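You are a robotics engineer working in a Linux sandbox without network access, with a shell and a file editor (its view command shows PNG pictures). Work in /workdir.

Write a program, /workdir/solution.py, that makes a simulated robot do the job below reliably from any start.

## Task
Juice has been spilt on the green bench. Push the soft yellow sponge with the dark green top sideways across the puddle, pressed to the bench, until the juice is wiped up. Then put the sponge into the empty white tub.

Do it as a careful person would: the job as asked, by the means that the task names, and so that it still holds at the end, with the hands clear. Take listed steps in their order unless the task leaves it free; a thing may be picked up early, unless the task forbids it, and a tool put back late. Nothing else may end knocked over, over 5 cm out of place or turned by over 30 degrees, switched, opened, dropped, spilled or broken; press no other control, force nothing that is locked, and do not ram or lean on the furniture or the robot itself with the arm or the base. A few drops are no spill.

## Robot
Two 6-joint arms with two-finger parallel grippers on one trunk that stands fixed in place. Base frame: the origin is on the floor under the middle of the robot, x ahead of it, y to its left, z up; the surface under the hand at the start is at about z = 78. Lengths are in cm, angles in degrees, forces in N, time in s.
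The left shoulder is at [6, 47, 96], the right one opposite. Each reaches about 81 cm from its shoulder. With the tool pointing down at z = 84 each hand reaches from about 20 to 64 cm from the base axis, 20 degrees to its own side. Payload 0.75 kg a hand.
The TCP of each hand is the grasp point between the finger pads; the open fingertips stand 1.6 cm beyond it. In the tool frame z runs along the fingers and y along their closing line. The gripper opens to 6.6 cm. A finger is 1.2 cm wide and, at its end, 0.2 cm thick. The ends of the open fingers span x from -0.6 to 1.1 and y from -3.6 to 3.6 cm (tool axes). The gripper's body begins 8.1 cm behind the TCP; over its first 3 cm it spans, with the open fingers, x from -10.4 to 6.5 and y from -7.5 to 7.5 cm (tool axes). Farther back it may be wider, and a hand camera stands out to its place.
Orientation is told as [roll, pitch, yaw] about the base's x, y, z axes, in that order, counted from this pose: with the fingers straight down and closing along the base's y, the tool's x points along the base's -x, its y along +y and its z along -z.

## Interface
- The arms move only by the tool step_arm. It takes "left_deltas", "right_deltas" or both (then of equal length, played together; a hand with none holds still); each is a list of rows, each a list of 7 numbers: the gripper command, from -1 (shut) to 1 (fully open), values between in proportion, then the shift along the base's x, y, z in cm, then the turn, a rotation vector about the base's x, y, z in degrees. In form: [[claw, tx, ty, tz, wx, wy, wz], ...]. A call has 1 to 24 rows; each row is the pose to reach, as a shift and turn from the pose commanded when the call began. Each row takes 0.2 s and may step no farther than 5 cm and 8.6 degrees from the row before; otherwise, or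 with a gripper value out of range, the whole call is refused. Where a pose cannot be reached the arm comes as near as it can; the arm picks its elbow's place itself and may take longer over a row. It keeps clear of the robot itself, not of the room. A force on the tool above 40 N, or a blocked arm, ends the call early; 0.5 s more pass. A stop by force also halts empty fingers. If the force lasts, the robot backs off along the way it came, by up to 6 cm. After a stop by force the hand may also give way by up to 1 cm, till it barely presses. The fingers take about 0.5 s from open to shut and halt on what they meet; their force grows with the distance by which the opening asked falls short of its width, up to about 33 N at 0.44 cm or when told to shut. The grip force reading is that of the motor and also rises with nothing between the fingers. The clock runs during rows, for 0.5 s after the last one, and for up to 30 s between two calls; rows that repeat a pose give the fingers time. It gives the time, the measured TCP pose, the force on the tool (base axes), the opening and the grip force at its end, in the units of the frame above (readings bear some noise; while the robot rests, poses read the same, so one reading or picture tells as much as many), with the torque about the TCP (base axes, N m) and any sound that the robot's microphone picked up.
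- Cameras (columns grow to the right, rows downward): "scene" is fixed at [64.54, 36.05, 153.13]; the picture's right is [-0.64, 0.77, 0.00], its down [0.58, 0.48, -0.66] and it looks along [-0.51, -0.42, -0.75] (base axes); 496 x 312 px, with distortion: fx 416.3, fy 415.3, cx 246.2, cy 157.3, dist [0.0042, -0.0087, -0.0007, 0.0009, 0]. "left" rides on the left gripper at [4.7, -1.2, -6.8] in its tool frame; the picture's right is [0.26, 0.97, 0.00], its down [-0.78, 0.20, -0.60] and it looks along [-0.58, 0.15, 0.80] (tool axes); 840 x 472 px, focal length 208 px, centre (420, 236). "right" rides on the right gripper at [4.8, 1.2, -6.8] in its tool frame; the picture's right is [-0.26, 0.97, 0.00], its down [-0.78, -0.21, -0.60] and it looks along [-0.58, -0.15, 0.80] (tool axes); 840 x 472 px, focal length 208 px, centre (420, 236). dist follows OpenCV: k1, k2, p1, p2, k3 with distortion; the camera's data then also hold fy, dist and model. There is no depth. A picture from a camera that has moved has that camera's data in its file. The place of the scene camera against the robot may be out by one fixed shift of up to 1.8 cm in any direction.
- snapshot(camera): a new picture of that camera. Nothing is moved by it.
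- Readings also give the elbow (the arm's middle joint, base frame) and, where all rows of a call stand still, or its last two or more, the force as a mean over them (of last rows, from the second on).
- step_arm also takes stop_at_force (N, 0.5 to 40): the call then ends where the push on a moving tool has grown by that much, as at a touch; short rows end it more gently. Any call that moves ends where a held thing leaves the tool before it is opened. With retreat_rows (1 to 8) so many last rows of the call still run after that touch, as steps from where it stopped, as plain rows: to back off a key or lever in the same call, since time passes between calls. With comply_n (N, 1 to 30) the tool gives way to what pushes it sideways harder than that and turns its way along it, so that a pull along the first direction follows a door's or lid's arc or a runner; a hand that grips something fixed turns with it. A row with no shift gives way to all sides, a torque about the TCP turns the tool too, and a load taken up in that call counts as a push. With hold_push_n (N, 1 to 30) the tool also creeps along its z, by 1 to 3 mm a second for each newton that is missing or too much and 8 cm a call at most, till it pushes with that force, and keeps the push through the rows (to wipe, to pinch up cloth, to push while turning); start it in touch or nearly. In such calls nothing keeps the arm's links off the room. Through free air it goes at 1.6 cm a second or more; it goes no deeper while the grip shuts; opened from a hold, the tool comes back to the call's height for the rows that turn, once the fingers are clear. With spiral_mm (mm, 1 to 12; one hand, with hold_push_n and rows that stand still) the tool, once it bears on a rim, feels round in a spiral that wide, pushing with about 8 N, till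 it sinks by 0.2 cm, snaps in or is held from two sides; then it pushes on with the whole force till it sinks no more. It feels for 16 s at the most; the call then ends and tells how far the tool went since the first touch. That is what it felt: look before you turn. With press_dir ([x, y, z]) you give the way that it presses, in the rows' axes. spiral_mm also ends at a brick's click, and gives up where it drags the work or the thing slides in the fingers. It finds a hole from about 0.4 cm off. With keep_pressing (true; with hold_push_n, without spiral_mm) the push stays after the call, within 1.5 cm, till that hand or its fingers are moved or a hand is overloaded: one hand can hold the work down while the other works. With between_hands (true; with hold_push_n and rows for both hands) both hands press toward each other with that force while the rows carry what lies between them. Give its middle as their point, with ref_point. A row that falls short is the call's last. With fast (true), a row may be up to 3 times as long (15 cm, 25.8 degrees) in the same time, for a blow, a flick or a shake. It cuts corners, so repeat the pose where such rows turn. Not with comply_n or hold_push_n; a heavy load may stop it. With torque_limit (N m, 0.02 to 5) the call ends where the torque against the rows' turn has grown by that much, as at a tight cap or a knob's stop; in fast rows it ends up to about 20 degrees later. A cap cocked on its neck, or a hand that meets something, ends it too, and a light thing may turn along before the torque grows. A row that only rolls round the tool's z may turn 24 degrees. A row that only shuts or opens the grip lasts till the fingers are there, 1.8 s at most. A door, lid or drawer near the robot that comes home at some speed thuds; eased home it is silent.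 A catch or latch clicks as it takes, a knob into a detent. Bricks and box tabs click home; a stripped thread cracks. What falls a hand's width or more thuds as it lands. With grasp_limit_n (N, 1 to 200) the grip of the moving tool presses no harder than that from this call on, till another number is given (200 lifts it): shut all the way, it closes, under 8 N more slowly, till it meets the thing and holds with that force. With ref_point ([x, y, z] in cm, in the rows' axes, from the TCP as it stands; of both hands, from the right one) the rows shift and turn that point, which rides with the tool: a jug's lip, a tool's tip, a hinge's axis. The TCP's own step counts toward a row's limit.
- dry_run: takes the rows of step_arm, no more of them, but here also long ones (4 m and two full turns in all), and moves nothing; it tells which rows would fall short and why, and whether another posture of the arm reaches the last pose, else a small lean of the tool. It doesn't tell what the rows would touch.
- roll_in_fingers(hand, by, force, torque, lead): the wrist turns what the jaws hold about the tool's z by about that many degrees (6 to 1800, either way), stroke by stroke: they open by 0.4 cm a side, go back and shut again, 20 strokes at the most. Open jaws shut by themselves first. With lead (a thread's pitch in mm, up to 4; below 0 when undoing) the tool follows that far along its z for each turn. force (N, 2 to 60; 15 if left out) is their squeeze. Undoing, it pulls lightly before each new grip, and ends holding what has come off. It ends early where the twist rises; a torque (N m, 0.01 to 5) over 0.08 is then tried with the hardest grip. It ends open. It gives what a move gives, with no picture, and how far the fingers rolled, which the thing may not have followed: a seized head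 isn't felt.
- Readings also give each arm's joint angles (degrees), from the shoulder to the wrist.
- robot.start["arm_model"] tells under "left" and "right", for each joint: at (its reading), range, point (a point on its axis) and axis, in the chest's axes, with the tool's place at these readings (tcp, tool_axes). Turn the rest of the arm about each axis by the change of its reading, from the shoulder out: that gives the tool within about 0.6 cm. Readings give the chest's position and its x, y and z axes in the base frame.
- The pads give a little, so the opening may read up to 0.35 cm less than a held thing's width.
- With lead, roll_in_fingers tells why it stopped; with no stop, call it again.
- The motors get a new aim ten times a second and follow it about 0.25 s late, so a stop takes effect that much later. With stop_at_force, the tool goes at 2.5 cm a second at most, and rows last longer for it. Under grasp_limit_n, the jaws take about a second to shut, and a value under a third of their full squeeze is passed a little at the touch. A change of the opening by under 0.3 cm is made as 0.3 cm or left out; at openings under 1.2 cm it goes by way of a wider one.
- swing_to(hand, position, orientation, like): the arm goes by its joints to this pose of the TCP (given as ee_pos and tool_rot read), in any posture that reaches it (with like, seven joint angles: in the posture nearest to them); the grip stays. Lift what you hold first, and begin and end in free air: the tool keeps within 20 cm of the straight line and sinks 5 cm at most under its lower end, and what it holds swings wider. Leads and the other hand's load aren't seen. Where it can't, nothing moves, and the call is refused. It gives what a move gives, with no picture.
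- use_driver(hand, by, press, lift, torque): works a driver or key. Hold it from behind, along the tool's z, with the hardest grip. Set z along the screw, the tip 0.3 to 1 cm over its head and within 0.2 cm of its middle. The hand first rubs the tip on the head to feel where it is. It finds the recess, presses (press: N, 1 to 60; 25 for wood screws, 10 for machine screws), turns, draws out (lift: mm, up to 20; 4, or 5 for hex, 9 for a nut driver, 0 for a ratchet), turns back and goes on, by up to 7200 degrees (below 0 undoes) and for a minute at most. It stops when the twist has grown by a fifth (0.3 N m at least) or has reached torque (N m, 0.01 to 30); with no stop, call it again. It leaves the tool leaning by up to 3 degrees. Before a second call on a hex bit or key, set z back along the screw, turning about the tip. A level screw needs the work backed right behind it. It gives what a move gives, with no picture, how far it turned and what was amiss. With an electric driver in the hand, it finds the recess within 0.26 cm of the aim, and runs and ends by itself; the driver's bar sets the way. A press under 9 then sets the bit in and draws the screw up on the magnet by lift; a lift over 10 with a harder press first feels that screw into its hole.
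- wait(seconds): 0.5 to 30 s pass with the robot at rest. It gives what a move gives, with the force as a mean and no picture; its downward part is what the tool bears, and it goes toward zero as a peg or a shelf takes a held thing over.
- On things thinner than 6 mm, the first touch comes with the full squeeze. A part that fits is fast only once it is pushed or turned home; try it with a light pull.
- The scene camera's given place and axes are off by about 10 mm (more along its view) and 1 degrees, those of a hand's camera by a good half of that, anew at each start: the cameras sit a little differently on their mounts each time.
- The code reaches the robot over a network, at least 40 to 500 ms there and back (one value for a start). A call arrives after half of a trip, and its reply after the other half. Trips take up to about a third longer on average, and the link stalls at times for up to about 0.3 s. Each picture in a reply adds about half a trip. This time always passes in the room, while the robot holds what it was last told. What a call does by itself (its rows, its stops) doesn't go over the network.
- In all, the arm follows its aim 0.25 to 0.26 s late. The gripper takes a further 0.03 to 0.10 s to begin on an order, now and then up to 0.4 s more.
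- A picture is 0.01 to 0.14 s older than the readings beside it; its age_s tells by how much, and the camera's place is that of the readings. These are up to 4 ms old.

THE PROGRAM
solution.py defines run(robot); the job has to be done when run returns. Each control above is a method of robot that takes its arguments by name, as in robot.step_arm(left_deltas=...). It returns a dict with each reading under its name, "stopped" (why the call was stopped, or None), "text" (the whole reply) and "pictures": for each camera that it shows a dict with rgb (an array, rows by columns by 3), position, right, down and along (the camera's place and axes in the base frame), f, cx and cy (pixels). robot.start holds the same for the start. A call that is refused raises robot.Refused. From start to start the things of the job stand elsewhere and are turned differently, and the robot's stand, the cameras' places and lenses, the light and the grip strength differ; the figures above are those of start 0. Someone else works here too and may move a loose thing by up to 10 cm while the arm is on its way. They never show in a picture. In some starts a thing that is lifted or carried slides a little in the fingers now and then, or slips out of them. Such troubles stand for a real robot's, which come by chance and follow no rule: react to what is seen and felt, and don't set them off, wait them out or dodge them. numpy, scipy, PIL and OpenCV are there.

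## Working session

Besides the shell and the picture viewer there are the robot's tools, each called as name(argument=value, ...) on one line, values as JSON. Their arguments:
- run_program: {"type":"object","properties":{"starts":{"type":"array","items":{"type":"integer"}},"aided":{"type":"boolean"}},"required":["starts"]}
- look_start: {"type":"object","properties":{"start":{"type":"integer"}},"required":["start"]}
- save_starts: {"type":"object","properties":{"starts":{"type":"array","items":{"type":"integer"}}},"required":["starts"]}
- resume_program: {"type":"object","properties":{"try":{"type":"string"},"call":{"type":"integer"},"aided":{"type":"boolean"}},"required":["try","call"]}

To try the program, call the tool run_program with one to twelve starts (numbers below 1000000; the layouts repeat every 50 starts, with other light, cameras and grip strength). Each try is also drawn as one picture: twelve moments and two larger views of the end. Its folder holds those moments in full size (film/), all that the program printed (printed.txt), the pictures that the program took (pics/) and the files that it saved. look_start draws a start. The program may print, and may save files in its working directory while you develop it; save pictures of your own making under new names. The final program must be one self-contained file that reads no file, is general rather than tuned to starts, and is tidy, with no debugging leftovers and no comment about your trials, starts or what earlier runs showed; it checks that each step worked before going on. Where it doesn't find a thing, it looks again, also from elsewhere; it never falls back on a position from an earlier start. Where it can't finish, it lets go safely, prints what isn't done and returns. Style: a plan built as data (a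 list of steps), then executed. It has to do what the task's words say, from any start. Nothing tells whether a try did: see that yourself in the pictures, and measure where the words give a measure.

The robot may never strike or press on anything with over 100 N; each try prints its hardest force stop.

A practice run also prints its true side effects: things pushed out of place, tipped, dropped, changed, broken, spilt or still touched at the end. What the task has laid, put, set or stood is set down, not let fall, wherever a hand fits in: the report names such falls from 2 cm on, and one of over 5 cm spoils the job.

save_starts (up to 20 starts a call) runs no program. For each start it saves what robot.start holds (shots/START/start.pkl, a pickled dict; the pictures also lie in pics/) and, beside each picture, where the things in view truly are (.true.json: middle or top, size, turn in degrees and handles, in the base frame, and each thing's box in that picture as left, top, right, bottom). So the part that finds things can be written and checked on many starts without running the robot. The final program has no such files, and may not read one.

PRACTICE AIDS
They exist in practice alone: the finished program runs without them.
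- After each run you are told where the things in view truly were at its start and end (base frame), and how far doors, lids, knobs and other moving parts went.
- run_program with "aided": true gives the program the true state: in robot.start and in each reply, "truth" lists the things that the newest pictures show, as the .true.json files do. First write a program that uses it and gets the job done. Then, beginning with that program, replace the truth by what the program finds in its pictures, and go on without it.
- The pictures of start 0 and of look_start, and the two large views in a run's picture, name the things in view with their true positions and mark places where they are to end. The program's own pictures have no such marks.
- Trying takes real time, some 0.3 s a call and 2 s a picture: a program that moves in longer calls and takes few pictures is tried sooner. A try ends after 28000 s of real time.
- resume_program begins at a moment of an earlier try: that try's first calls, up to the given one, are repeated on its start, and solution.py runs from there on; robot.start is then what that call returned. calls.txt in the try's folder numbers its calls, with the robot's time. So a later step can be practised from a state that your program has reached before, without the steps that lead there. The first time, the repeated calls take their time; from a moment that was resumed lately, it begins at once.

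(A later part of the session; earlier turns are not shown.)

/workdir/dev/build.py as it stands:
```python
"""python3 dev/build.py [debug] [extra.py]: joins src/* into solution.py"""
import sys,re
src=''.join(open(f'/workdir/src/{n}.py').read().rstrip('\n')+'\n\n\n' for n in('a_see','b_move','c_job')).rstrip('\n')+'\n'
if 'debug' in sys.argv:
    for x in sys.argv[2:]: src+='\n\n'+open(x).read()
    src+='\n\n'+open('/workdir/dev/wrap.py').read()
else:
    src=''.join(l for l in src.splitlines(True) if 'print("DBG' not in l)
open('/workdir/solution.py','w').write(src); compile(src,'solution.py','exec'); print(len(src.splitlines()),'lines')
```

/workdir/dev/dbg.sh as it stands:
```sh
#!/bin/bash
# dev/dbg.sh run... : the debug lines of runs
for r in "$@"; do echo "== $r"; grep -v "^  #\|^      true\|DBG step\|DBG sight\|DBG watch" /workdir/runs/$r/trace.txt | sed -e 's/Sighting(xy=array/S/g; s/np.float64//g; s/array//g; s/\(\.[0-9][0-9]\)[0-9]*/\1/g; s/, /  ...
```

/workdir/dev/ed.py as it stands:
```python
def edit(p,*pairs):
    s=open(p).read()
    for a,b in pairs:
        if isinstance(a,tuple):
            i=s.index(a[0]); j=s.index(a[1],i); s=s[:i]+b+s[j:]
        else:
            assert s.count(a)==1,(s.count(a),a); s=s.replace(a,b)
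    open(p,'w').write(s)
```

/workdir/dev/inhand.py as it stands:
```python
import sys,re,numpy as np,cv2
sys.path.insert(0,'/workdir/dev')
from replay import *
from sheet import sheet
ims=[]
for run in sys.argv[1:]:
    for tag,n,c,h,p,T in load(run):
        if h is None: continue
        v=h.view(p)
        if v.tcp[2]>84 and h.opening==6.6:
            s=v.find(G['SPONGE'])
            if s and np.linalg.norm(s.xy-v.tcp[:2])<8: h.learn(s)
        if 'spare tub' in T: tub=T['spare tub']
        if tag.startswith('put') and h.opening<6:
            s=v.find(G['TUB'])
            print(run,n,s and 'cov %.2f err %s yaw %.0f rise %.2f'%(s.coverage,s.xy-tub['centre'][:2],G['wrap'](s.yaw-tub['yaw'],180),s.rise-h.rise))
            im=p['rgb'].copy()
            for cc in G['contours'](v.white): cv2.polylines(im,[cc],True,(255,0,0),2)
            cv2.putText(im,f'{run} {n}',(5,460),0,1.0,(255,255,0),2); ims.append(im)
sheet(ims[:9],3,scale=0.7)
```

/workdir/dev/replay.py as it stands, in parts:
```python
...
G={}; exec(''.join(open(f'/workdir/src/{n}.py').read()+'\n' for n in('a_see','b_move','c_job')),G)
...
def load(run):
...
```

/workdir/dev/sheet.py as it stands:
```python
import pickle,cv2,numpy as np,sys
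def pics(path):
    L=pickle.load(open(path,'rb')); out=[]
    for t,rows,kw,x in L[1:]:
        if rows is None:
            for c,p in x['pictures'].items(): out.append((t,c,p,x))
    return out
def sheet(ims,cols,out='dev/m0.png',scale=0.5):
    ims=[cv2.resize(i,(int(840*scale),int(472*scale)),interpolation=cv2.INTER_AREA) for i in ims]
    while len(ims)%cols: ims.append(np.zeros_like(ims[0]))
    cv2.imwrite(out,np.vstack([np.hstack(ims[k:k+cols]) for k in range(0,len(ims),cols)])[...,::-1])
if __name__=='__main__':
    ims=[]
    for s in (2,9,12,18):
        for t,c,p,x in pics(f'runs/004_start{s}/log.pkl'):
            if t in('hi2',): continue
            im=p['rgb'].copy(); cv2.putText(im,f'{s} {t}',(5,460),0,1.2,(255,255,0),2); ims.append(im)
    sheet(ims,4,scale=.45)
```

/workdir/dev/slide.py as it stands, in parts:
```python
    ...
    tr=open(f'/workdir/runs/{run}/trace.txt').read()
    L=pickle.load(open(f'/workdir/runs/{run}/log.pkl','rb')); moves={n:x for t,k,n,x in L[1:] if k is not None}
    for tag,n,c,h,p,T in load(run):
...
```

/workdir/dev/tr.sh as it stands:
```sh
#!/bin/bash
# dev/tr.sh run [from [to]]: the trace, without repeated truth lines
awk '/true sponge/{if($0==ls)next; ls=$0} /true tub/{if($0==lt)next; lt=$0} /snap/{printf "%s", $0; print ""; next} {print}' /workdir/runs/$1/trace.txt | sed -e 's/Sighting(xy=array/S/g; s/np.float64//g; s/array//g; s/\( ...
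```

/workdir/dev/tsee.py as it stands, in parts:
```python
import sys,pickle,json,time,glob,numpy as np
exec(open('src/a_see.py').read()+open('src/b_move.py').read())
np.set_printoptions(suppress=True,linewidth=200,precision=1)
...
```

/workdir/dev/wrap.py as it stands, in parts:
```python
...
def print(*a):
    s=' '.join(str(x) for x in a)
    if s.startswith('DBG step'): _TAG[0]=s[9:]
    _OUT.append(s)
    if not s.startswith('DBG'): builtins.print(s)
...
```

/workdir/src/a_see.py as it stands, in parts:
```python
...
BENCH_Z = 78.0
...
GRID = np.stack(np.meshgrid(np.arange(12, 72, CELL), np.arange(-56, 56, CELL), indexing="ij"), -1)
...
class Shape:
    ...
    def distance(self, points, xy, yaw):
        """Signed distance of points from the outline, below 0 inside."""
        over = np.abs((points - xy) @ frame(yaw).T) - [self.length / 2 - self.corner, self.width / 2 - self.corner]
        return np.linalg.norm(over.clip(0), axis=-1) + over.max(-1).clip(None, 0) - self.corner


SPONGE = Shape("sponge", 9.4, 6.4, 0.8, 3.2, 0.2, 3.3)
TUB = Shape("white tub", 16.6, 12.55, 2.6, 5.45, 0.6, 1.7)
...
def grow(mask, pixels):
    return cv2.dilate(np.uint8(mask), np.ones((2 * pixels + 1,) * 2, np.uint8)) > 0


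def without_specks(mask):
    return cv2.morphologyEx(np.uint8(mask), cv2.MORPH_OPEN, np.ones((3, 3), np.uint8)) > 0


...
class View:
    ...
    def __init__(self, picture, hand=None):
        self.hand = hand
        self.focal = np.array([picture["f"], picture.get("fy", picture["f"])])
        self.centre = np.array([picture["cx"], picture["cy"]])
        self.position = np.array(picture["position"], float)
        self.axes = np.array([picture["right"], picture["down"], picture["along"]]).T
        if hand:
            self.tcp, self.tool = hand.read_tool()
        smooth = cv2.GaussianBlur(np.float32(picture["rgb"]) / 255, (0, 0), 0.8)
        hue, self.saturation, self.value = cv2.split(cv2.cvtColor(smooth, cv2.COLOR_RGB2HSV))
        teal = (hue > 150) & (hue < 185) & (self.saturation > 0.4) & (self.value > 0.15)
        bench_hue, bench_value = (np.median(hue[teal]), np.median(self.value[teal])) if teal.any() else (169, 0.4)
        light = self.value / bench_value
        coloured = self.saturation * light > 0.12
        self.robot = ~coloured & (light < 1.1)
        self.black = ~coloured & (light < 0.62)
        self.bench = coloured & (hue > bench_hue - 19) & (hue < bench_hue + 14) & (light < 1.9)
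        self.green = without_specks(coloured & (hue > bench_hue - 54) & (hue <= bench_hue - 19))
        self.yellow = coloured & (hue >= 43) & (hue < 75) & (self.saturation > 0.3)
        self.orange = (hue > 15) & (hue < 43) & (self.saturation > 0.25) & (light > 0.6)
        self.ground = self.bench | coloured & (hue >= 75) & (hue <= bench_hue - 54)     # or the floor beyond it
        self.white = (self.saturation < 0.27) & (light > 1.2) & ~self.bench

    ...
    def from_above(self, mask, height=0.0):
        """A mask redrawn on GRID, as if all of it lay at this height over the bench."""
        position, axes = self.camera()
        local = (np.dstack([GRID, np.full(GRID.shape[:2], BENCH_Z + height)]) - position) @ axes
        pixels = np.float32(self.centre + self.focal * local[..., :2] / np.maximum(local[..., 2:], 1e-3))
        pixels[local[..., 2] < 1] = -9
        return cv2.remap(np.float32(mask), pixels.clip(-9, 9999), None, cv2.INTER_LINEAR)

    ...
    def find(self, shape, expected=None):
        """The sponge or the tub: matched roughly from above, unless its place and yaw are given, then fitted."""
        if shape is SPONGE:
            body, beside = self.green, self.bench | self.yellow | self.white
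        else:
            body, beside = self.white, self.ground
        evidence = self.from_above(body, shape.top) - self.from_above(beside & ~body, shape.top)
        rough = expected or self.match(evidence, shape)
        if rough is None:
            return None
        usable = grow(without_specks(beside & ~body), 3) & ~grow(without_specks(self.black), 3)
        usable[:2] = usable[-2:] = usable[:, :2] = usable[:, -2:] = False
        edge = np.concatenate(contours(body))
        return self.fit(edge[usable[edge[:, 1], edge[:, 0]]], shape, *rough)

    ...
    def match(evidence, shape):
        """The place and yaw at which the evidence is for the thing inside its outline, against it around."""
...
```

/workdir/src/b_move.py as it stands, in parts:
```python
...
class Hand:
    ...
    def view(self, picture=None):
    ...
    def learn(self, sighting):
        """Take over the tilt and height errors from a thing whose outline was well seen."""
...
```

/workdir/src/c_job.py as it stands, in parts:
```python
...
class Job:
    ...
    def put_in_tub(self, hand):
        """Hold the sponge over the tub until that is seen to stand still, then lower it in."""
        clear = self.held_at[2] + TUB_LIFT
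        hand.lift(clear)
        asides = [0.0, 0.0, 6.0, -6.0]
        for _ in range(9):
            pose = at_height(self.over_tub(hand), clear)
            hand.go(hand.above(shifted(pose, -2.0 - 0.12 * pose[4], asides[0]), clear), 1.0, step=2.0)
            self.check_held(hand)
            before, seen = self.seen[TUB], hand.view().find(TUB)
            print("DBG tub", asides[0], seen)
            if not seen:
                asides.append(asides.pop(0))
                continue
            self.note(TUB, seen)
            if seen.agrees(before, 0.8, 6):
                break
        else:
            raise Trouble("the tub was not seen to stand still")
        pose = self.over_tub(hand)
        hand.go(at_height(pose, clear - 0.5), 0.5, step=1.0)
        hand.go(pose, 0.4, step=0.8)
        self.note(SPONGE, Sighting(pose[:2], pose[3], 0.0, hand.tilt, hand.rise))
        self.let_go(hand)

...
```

```bash
cd /workdir && cat > dev/tagpics.py <<'EOF'
import sys,numpy as np,cv2,pickle
sys.path.insert(0,'/workdir/dev')
from sheet import sheet
ims=[]
for run in sys.argv[3:]:
    for t,k,n,x in pickle.load(open(f'/workdir/runs/{run}/log.pkl','rb'))[1:]:
        if k is None and t.startswith(sys.argv[1]):
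            for c,p in x['pictures'].items():
                im=cv2.imdecode(p['rgb'],1); cv2.putText(im,f'{run} {n}',(5,im.shape[0]-10),0,1.0,(255,255,0),2); ims.append(im)
sheet(ims,3,scale=float(sys.argv[2]))
EOF
python3 dev/inhand.py 013_start1; cp dev/m0.png dev/m1.png; python3 dev/tagpics.py "check that the bench" 0.6 013_start{1,2,13,18,62,59}; W=150 dev/tr.sh 013_start1 "DBG held_at" "DBG relay" | grep -v "DBG step\|snap\|DBG watch\|true tub" | cut -c1-170
```

```text
013_start1 87 None
013_start1 89 None
013_start1 91 None
013_start1 93 cov 0.50 err [0.21 0.2 ] yaw -0 rise 0.10
DBG held_at [ 41.74 -22.27 80.62 40.23 -0. -0.11] [ 3.75 -0.44] 0.18
 #32 t33.8 r n3 d[0. 0. 0.] -> [41.8 -22.26 80.36] rot [-4.0 0.9 40.3] F [-1.6 -0.9 -1.3] w 3.92 g 7.3 stopped in row 3 (right hand): the held thing l
 true sponge [42.5 -22.0 79.6] top 81.3 corners [[37.5 -22.2 79.9] [41.1 -26.8 78.4] [47.9 -21.7 80.9] [44.2 -16.8 80.9]]
 #33 t34.8 r n2 d[0. 0. 0.] -> [41.79 -22.25 80.37] rot [-4.0 0.9 40.3] F [-1.5 -0.9 -1.1] w 3.92 g 7.0 
 true sponge [42.5 -21.9 79.6] top 81.3 corners [[37.5 -22.2 79.9] [41.1 -26.8 78.4] [47.9 -21.7 80.9] [44.2 -16.8 80.9]]
 #34 t35.8 r n2 d[0.25 0.26 3.86] -> [41.72 -22.27 82.73] rot [-3.9 1.6 40.1] F [-0.6 -0.1 -9.1] w 3.92 g 7.1 
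 true sponge [42.4 -21.9 81.8] top 83.6 corners [[37.3 -22.1 80.7] [41.0 -26.9 80.7] [47.8 -21.6 83.0] [44.1 -16.8 83.0]]
 true sponge [42.4 -21.9 81.9] top 83.6 corners [[37.3 -22.1 80.7] [41.0 -26.9 80.8] [47.8 -21.6 83.0] [44.1 -16.8 83.0]]
 #36 t38.9 r n11 d[11.33 13.22 -0.65] -> [53.19 -8.89 83.53] rot [-3.5 -15.4 48.3] F [-18.2 -13.3 2.7] w 3.90 g 6.3 
 true sponge [54.2 -8.4 83.0] top 85.7 corners [[49.1 -9.7 83.2] [53.1 -13.6 83.2] [59.6 -7.3 82.9] [55.2 -3.0 83.0]]
 true sponge [54.3 -8.4 83.0] top 85.7 corners [[49.2 -9.7 83.2] [53.2 -13.6 83.1] [59.7 -7.3 82.9] [55.2 -3.0 83.0]]
 #38 t40.4 r n4 d[-0.41 -0.23 -3.62] -> [53.37 -8.87 80.75] rot [-4.0 -15.4 48.5] F [5.2 2.7 6.7] w 3.92 g 7.4 
 true sponge [54.5 -8.5 80.3] top 82.8 corners [[49.4 -9.6 80.7] [53.4 -13.6 80.7] [59.9 -7.3 80.0] [55.4 -3.0 80.1]]
 #39 t42.2 r n6 d[0. 0. 0.] -> [53.42 -8.83 80.3] rot [-4.1 -15.7 48.6] F [1.1 -0.1 8.1] w 3.92 g 7.3 P 
 true sponge [54.5 -8.4 80.1] top 82.4 corners [[49.4 -9.5 80.5] [53.5 -13.5 80.5] [59.9 -7.3 79.6] [55.5 -3.0 79.6]]
DBG stroke [53.16 -8.82 40.27 3.03] 47.41 16.0
 #41 t46.9 r n19 d[-13.05 11.8 0.01] -> [42.01 1.93 79.97] rot [-5.5 -16.5 48.5] F [-5.8 -22.4 9.6] w 3.98 g 9.1 P 
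 true sponge [43.2 2.0 79.7] top 81.8 corners [[38.0 0.9 80.2] [42.7 -3.0 78.3] [48.5 3.2 79.0] [44.1 7.5 78.8]]
DBG stroke [41.63 4.5 54.52 -7.34] 47.41 16.0
 #43 t51.1 r n20 d[11.73 -8.56 -0.04] -> [47.37 -1.03 79.62] rot [-1.7 -15.3 49.2] F [0.4 -2.7 0.3] w 4.02 g 6.6 P stopped in row 17 (right hand): the
 true sponge [48.4 -0.7 79.6] top 81.5 corners [[43.4 -1.8 80.4] [47.7 -5.8 80.3] [53.6 0.5 78.5] [49.2 4.7 78.7]]
 #44 t52.4 r n10 d[ 7.15 -6.31 0.35] -> [47.91 -1.32 79.79] rot [-3.2 -15.7 48.9] F [-3.0 -6.0 0.2] w 3.94 g 7.1 P stopped in row 4 (right hand): the 
 true sponge [48.9 -1.0 79.7] top 81.5 corners [[43.9 -2.2 79.6] [48.2 -6.1 80.4] [54.2 0.1 78.6] [49.8 4.3 78.7]]
 #45 t55.0 r n10 d[ 6.61 -6.02 0.18] -> [53.33 -5.44 79.79] rot [-2.8 -17.1 48.7] F [-22.1 -10.9 8.7] w 3.98 g 8.3 P 
 true sponge [54.2 -5.0 79.7] top 81.7 corners [[49.1 -5.9 78.3] [53.4 -10.1 80.2] [59.6 -3.9 78.7] [55.2 0.3 78.9]]
 true sponge [54.2 -5.0 79.7] top 81.7 corners [[49.2 -5.9 78.3] [53.4 -10.2 80.2] [59.6 -3.9 78.7] [55.2 0.3 78.9]]
DBG stroke [ 51.8 -10.29 38.92 1.55] 47.41 16.0
 #47 t58.7 r n20 d[-11.55 4.36 0. ] -> [50.76 -8.85 79.91] rot [-5.9 -16.3 47.2] F [-7.7 -7.0 1.5] w 3.98 g 6.6 P stopped in row 14 (right hand): the 
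 true sponge [51.9 -8.6 79.8] top 81.9 corners [[46.7 -9.5 80.2] [50.8 -13.6 80.4] [57.3 -7.7 79.1] [53.1 -3.3 79.0]]
 #48 t62.7 r n17 d[-11.84 10.4 -0.12] -> [40.92 0.84 79.85] rot [-5.0 -17.8 48.3] F [-3.9 -20.7 9.8] w 3.96 g 9.3 P 
 true sponge [42.1 0.9 79.7] top 81.7 corners [[36.9 -0.1 80.2] [41.5 -4.1 78.3] [47.4 1.9 78.9] [43.1 6.3 78.8]]
 #49 t64.2 r n2 d[0.11 0.29 4.63] -> [38.87 1.35 80.7] rot [-4.1 -14.9 48.3] F [0.2 -0.6 -8.1] w 3.96 g 6.6 
 true sponge [39.9 1.6 80.2] top 82.3 corners [[34.8 0.4 80.8] [39.0 -3.5 80.9] [45.3 2.6 79.5] [40.9 7.0 79.5]]
 #50 t65.1 r n2 d[ 2.33 -0.66 2.75] -> [41.05 0.9 83.2] rot [-5.3 -17.6 48.7] F [3.0 2.7 -9.1] w 3.94 g 6.7 
 true sponge [42.2 1.1 82.7] top 85.2 corners [[37.0 -0.1 82.9] [41.0 -4.0 83.0] [47.6 2.2 82.4] [43.2 6.5 82.3]]
 true sponge [42.2 1.1 82.8] top 85.3 corners [[37.1 -0.1 82.9] [41.1 -4.0 83.1] [47.6 2.2 82.5] [43.2 6.5 82.4]]
```

View /workdir/dev/m1.png

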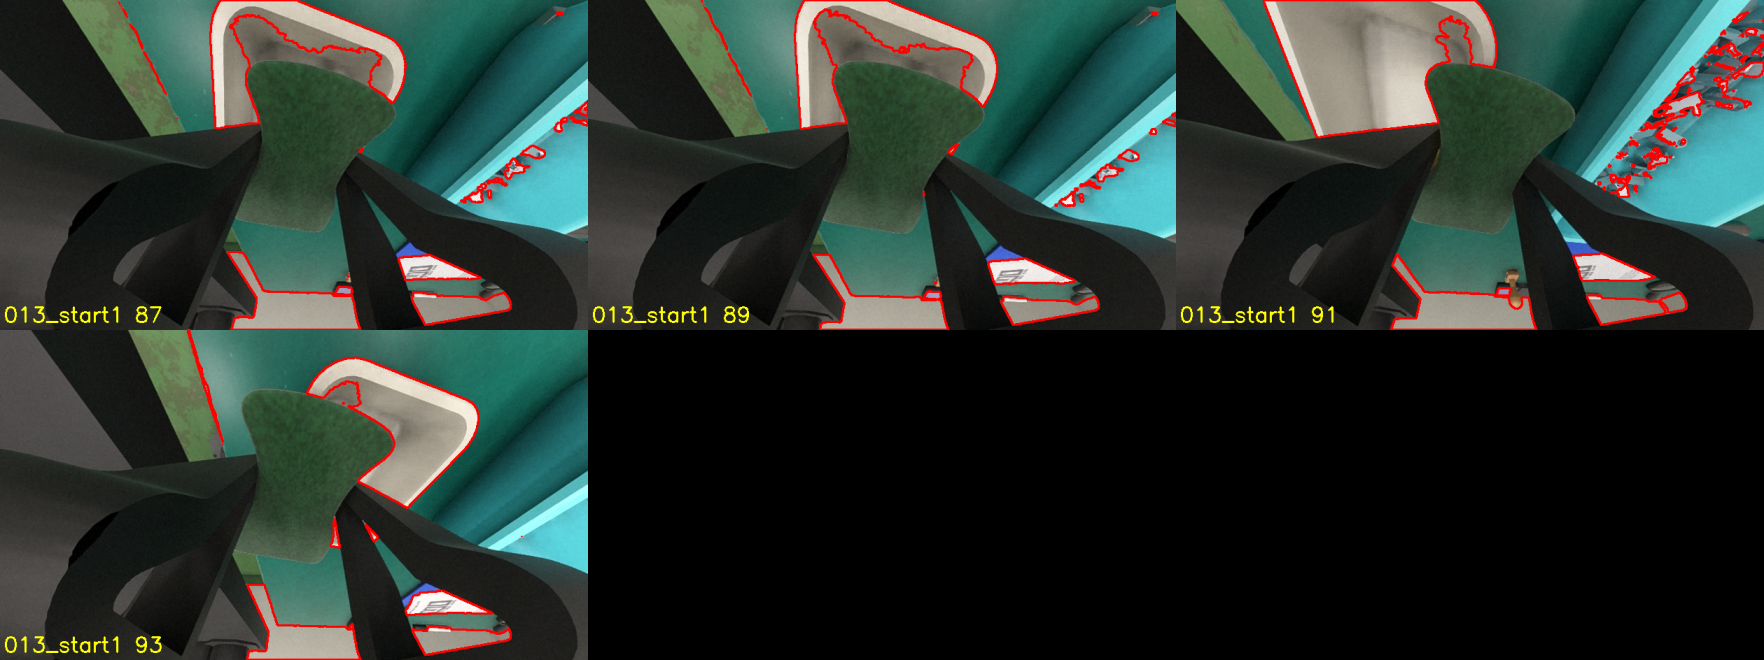

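View /workdir/dev/m0.png

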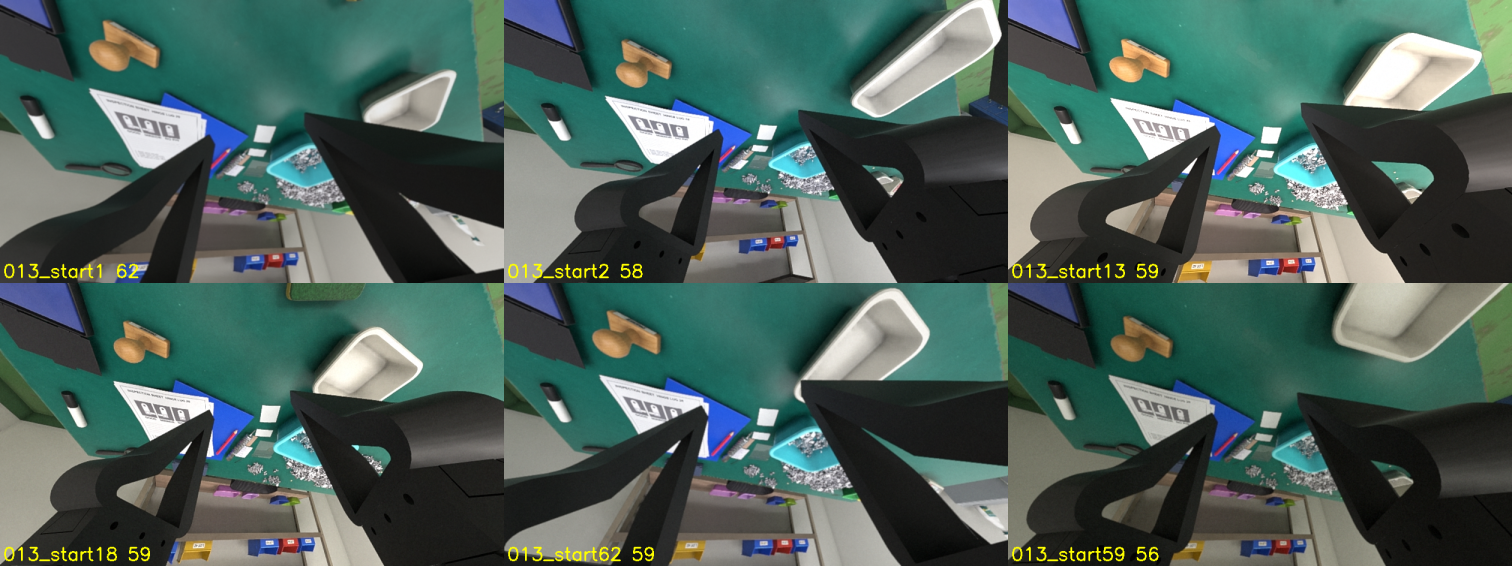

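```bash
cd /workdir && cat > /tmp/a.py <<'EOF'
import sys,time,numpy as np,cv2
sys.path.insert(0,'/workdir/dev')
from replay import *
for tag,n,c,h,p,T in load('013_start1'):
    if h is None: continue
    v=h.view(p)
    if v.tcp[2]>84 and h.opening==6.6:
        s=v.find(G['SPONGE'])
        if s and np.linalg.norm(s.xy-v.tcp[:2])<8: h.learn(s)
    if n in(87,89,91):
        sh=G['TUB']; ev=v.from_above(v.white,sh.top)-v.from_above(v.ground&~v.white,sh.top)
        print(n,v.tcp,v.match(ev,sh),v.find(sh,(np.array([36.4,27.6]),74)))
        d=sh.distance(G['GRID'],np.array([36.6,27.8]),74); vote=lambda x:np.where(x>0,x,2*x)
        print(vote(ev)[(d<-.2)&(d>-1.7)].mean(),vote(-ev)[(d>.4)&(d<2)].mean())
EOF
python3 /tmp/a.py
```

```text
87 [37.39 29.88 88.34] (array([22.,  0.]), 90.0) Sighting(xy=array([36.74, 27.87]), yaw=np.float64(73.88679980628012), coverage=0.3888888888888889, tilt=array([-0.57, -3.37]), rise=np.float64(0.19610394473467915))
-0.0034011314 0.44131008
89 [37.41 29.86 87.94] (array([22.,  0.]), 90.0) Sighting(xy=array([36.64, 27.84]), yaw=np.float64(73.7554012657999), coverage=0.4166666666666667, tilt=array([-1.08, -2.97]), rise=np.float64(0.10243157004476697))
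0.06632543 0.45752692
91 [43.13 28.09 88.01] (array([24. , -1.5]), 90.0) None
-0.34951508 0.4111476
```

```bash
cd /workdir && python3 - <<'EOF'
import sys; sys.path.insert(0,'dev')
from ed import edit
edit('src/a_see.py',
(('        if shape is SPONGE:\n            body, beside','        if rough is None'),'''        if shape is SPONGE:
            body, beside = self.green, self.bench | self.yellow | self.white
        else:
            body, beside = self.white, self.bench
        camera, _ = self.camera()
        steep = np.linalg.norm(GRID - camera[:2], axis=-1) < 2.3 * (camera[2] - BENCH_Z - shape.top)
        evidence = self.from_above(body, shape.top) - self.from_above(beside & ~body, shape.top)
        rough = expected or self.match(evidence * steep, shape)
'''),
('''        usable = grow(without_specks(beside & ~body), 3) & ~grow(without_specks(self.black), 3)
''','''        behind = beside if shape is SPONGE else beside | self.floor
        usable = grow(without_specks(behind & ~body), 3) & ~grow(without_specks(self.black), 3)
'''),
('''        self.ground = self.bench | coloured & (hue >= 75) & (hue <= bench_hue - 54)     # or the floor beyond it
''','''        self.floor = coloured & (hue >= 75) & (hue <= bench_hue - 54)
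'''))
edit('src/c_job.py',
('''            before, seen = self.seen[TUB], hand.view().find(TUB)
''','''            before, view = self.seen[TUB], hand.view()
            seen = view.find(TUB) or view.find(TUB, (before.xy, before.yaw))
'''))
EOF
python3 dev/inhand.py 013_start{1,2,13,18,62,59} 012_start9; grep -h "DBG watch" runs/013_*/trace.txt | sed -e 's/Sighting(xy=array/S/g; s/np.float64//g; s/\(\.[0-9][0-9]\)[0-9]*/\1/g; s/, tilt.*//' | awk '{print $3, ($4=="None"?"None":$NF)}' | sort | uniq -c
```

```text
013_start1 87 cov 0.39 err [0.34 0.27] yaw -0 rise 0.18
013_start1 89 cov 0.42 err [0.24 0.24] yaw -0 rise 0.08
013_start1 91 None
013_start1 93 cov 0.50 err [0.21 0.2 ] yaw -0 rise 0.10
013_start2 82 cov 0.42 err [ 0.43 -0.26] yaw 1 rise 0.33
013_start13 88 cov 0.58 err [ 0.2  -0.34] yaw 3 rise 0.33
013_start18 87 cov 0.56 err [0.19 0.17] yaw 1 rise 0.47
013_start62 86 cov 0.56 err [0.19 0.22] yaw 3 rise 0.48
013_start62 88 cov 0.53 err [0.21 0.15] yaw 3 rise 0.50
013_start59 84 cov 0.47 err [0.39 0.36] yaw -0 rise 0.23
012_start9 85 cov 0.42 err [0.5  0.34] yaw -0 rise 0.17
012_start9 87 cov 0.42 err [0.5  0.34] yaw -0 rise 0.13
012_start9 89 None
012_start9 91 cov 0.50 err [0.72 0.56] yaw -0 rise 0.14
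012_start9 93 cov 0.44 err [0.79 0.63] yaw -1 rise 0.09
      1 left coverage=0.61
      5 left coverage=0.69
      5 left coverage=0.72
      1 left coverage=0.75
      1 left coverage=0.80
      2 left coverage=0.83
      3 left coverage=0.88
      1 left coverage=0.97
     17 left coverage=1.0
```

```bash
cd /workdir && python3 dev/build.py debug && python3 dev/fake.py 13 | tail -2; cat > dev/brief.sh <<'EOF'
#!/bin/bash
# dev/brief.sh run...: short debug lines
for r in "$@"; do W=${W:-70} /workdir/dev/dbg.sh $r | grep -v "held thing left" | sed -e 's/stroke[^;]*;//g; s/held_at[^;]*;//g; s/The juice is wiped.*//; s/ tilt=[^;]*//g; s/between 0.0;//g; s/in tub 0.0 0.0;//g; s/left \[\];//; s/[][()]//g; s/  */ /g' | cut -c1-${C:-700} | tr '\n' ' '; echo; done
EOF
chmod +x dev/brief.sh
```

```text
1099 lines
13 96.8 [ 34.86  19.28 -69.  ] [ 34.3  19.5 -69. ]
```

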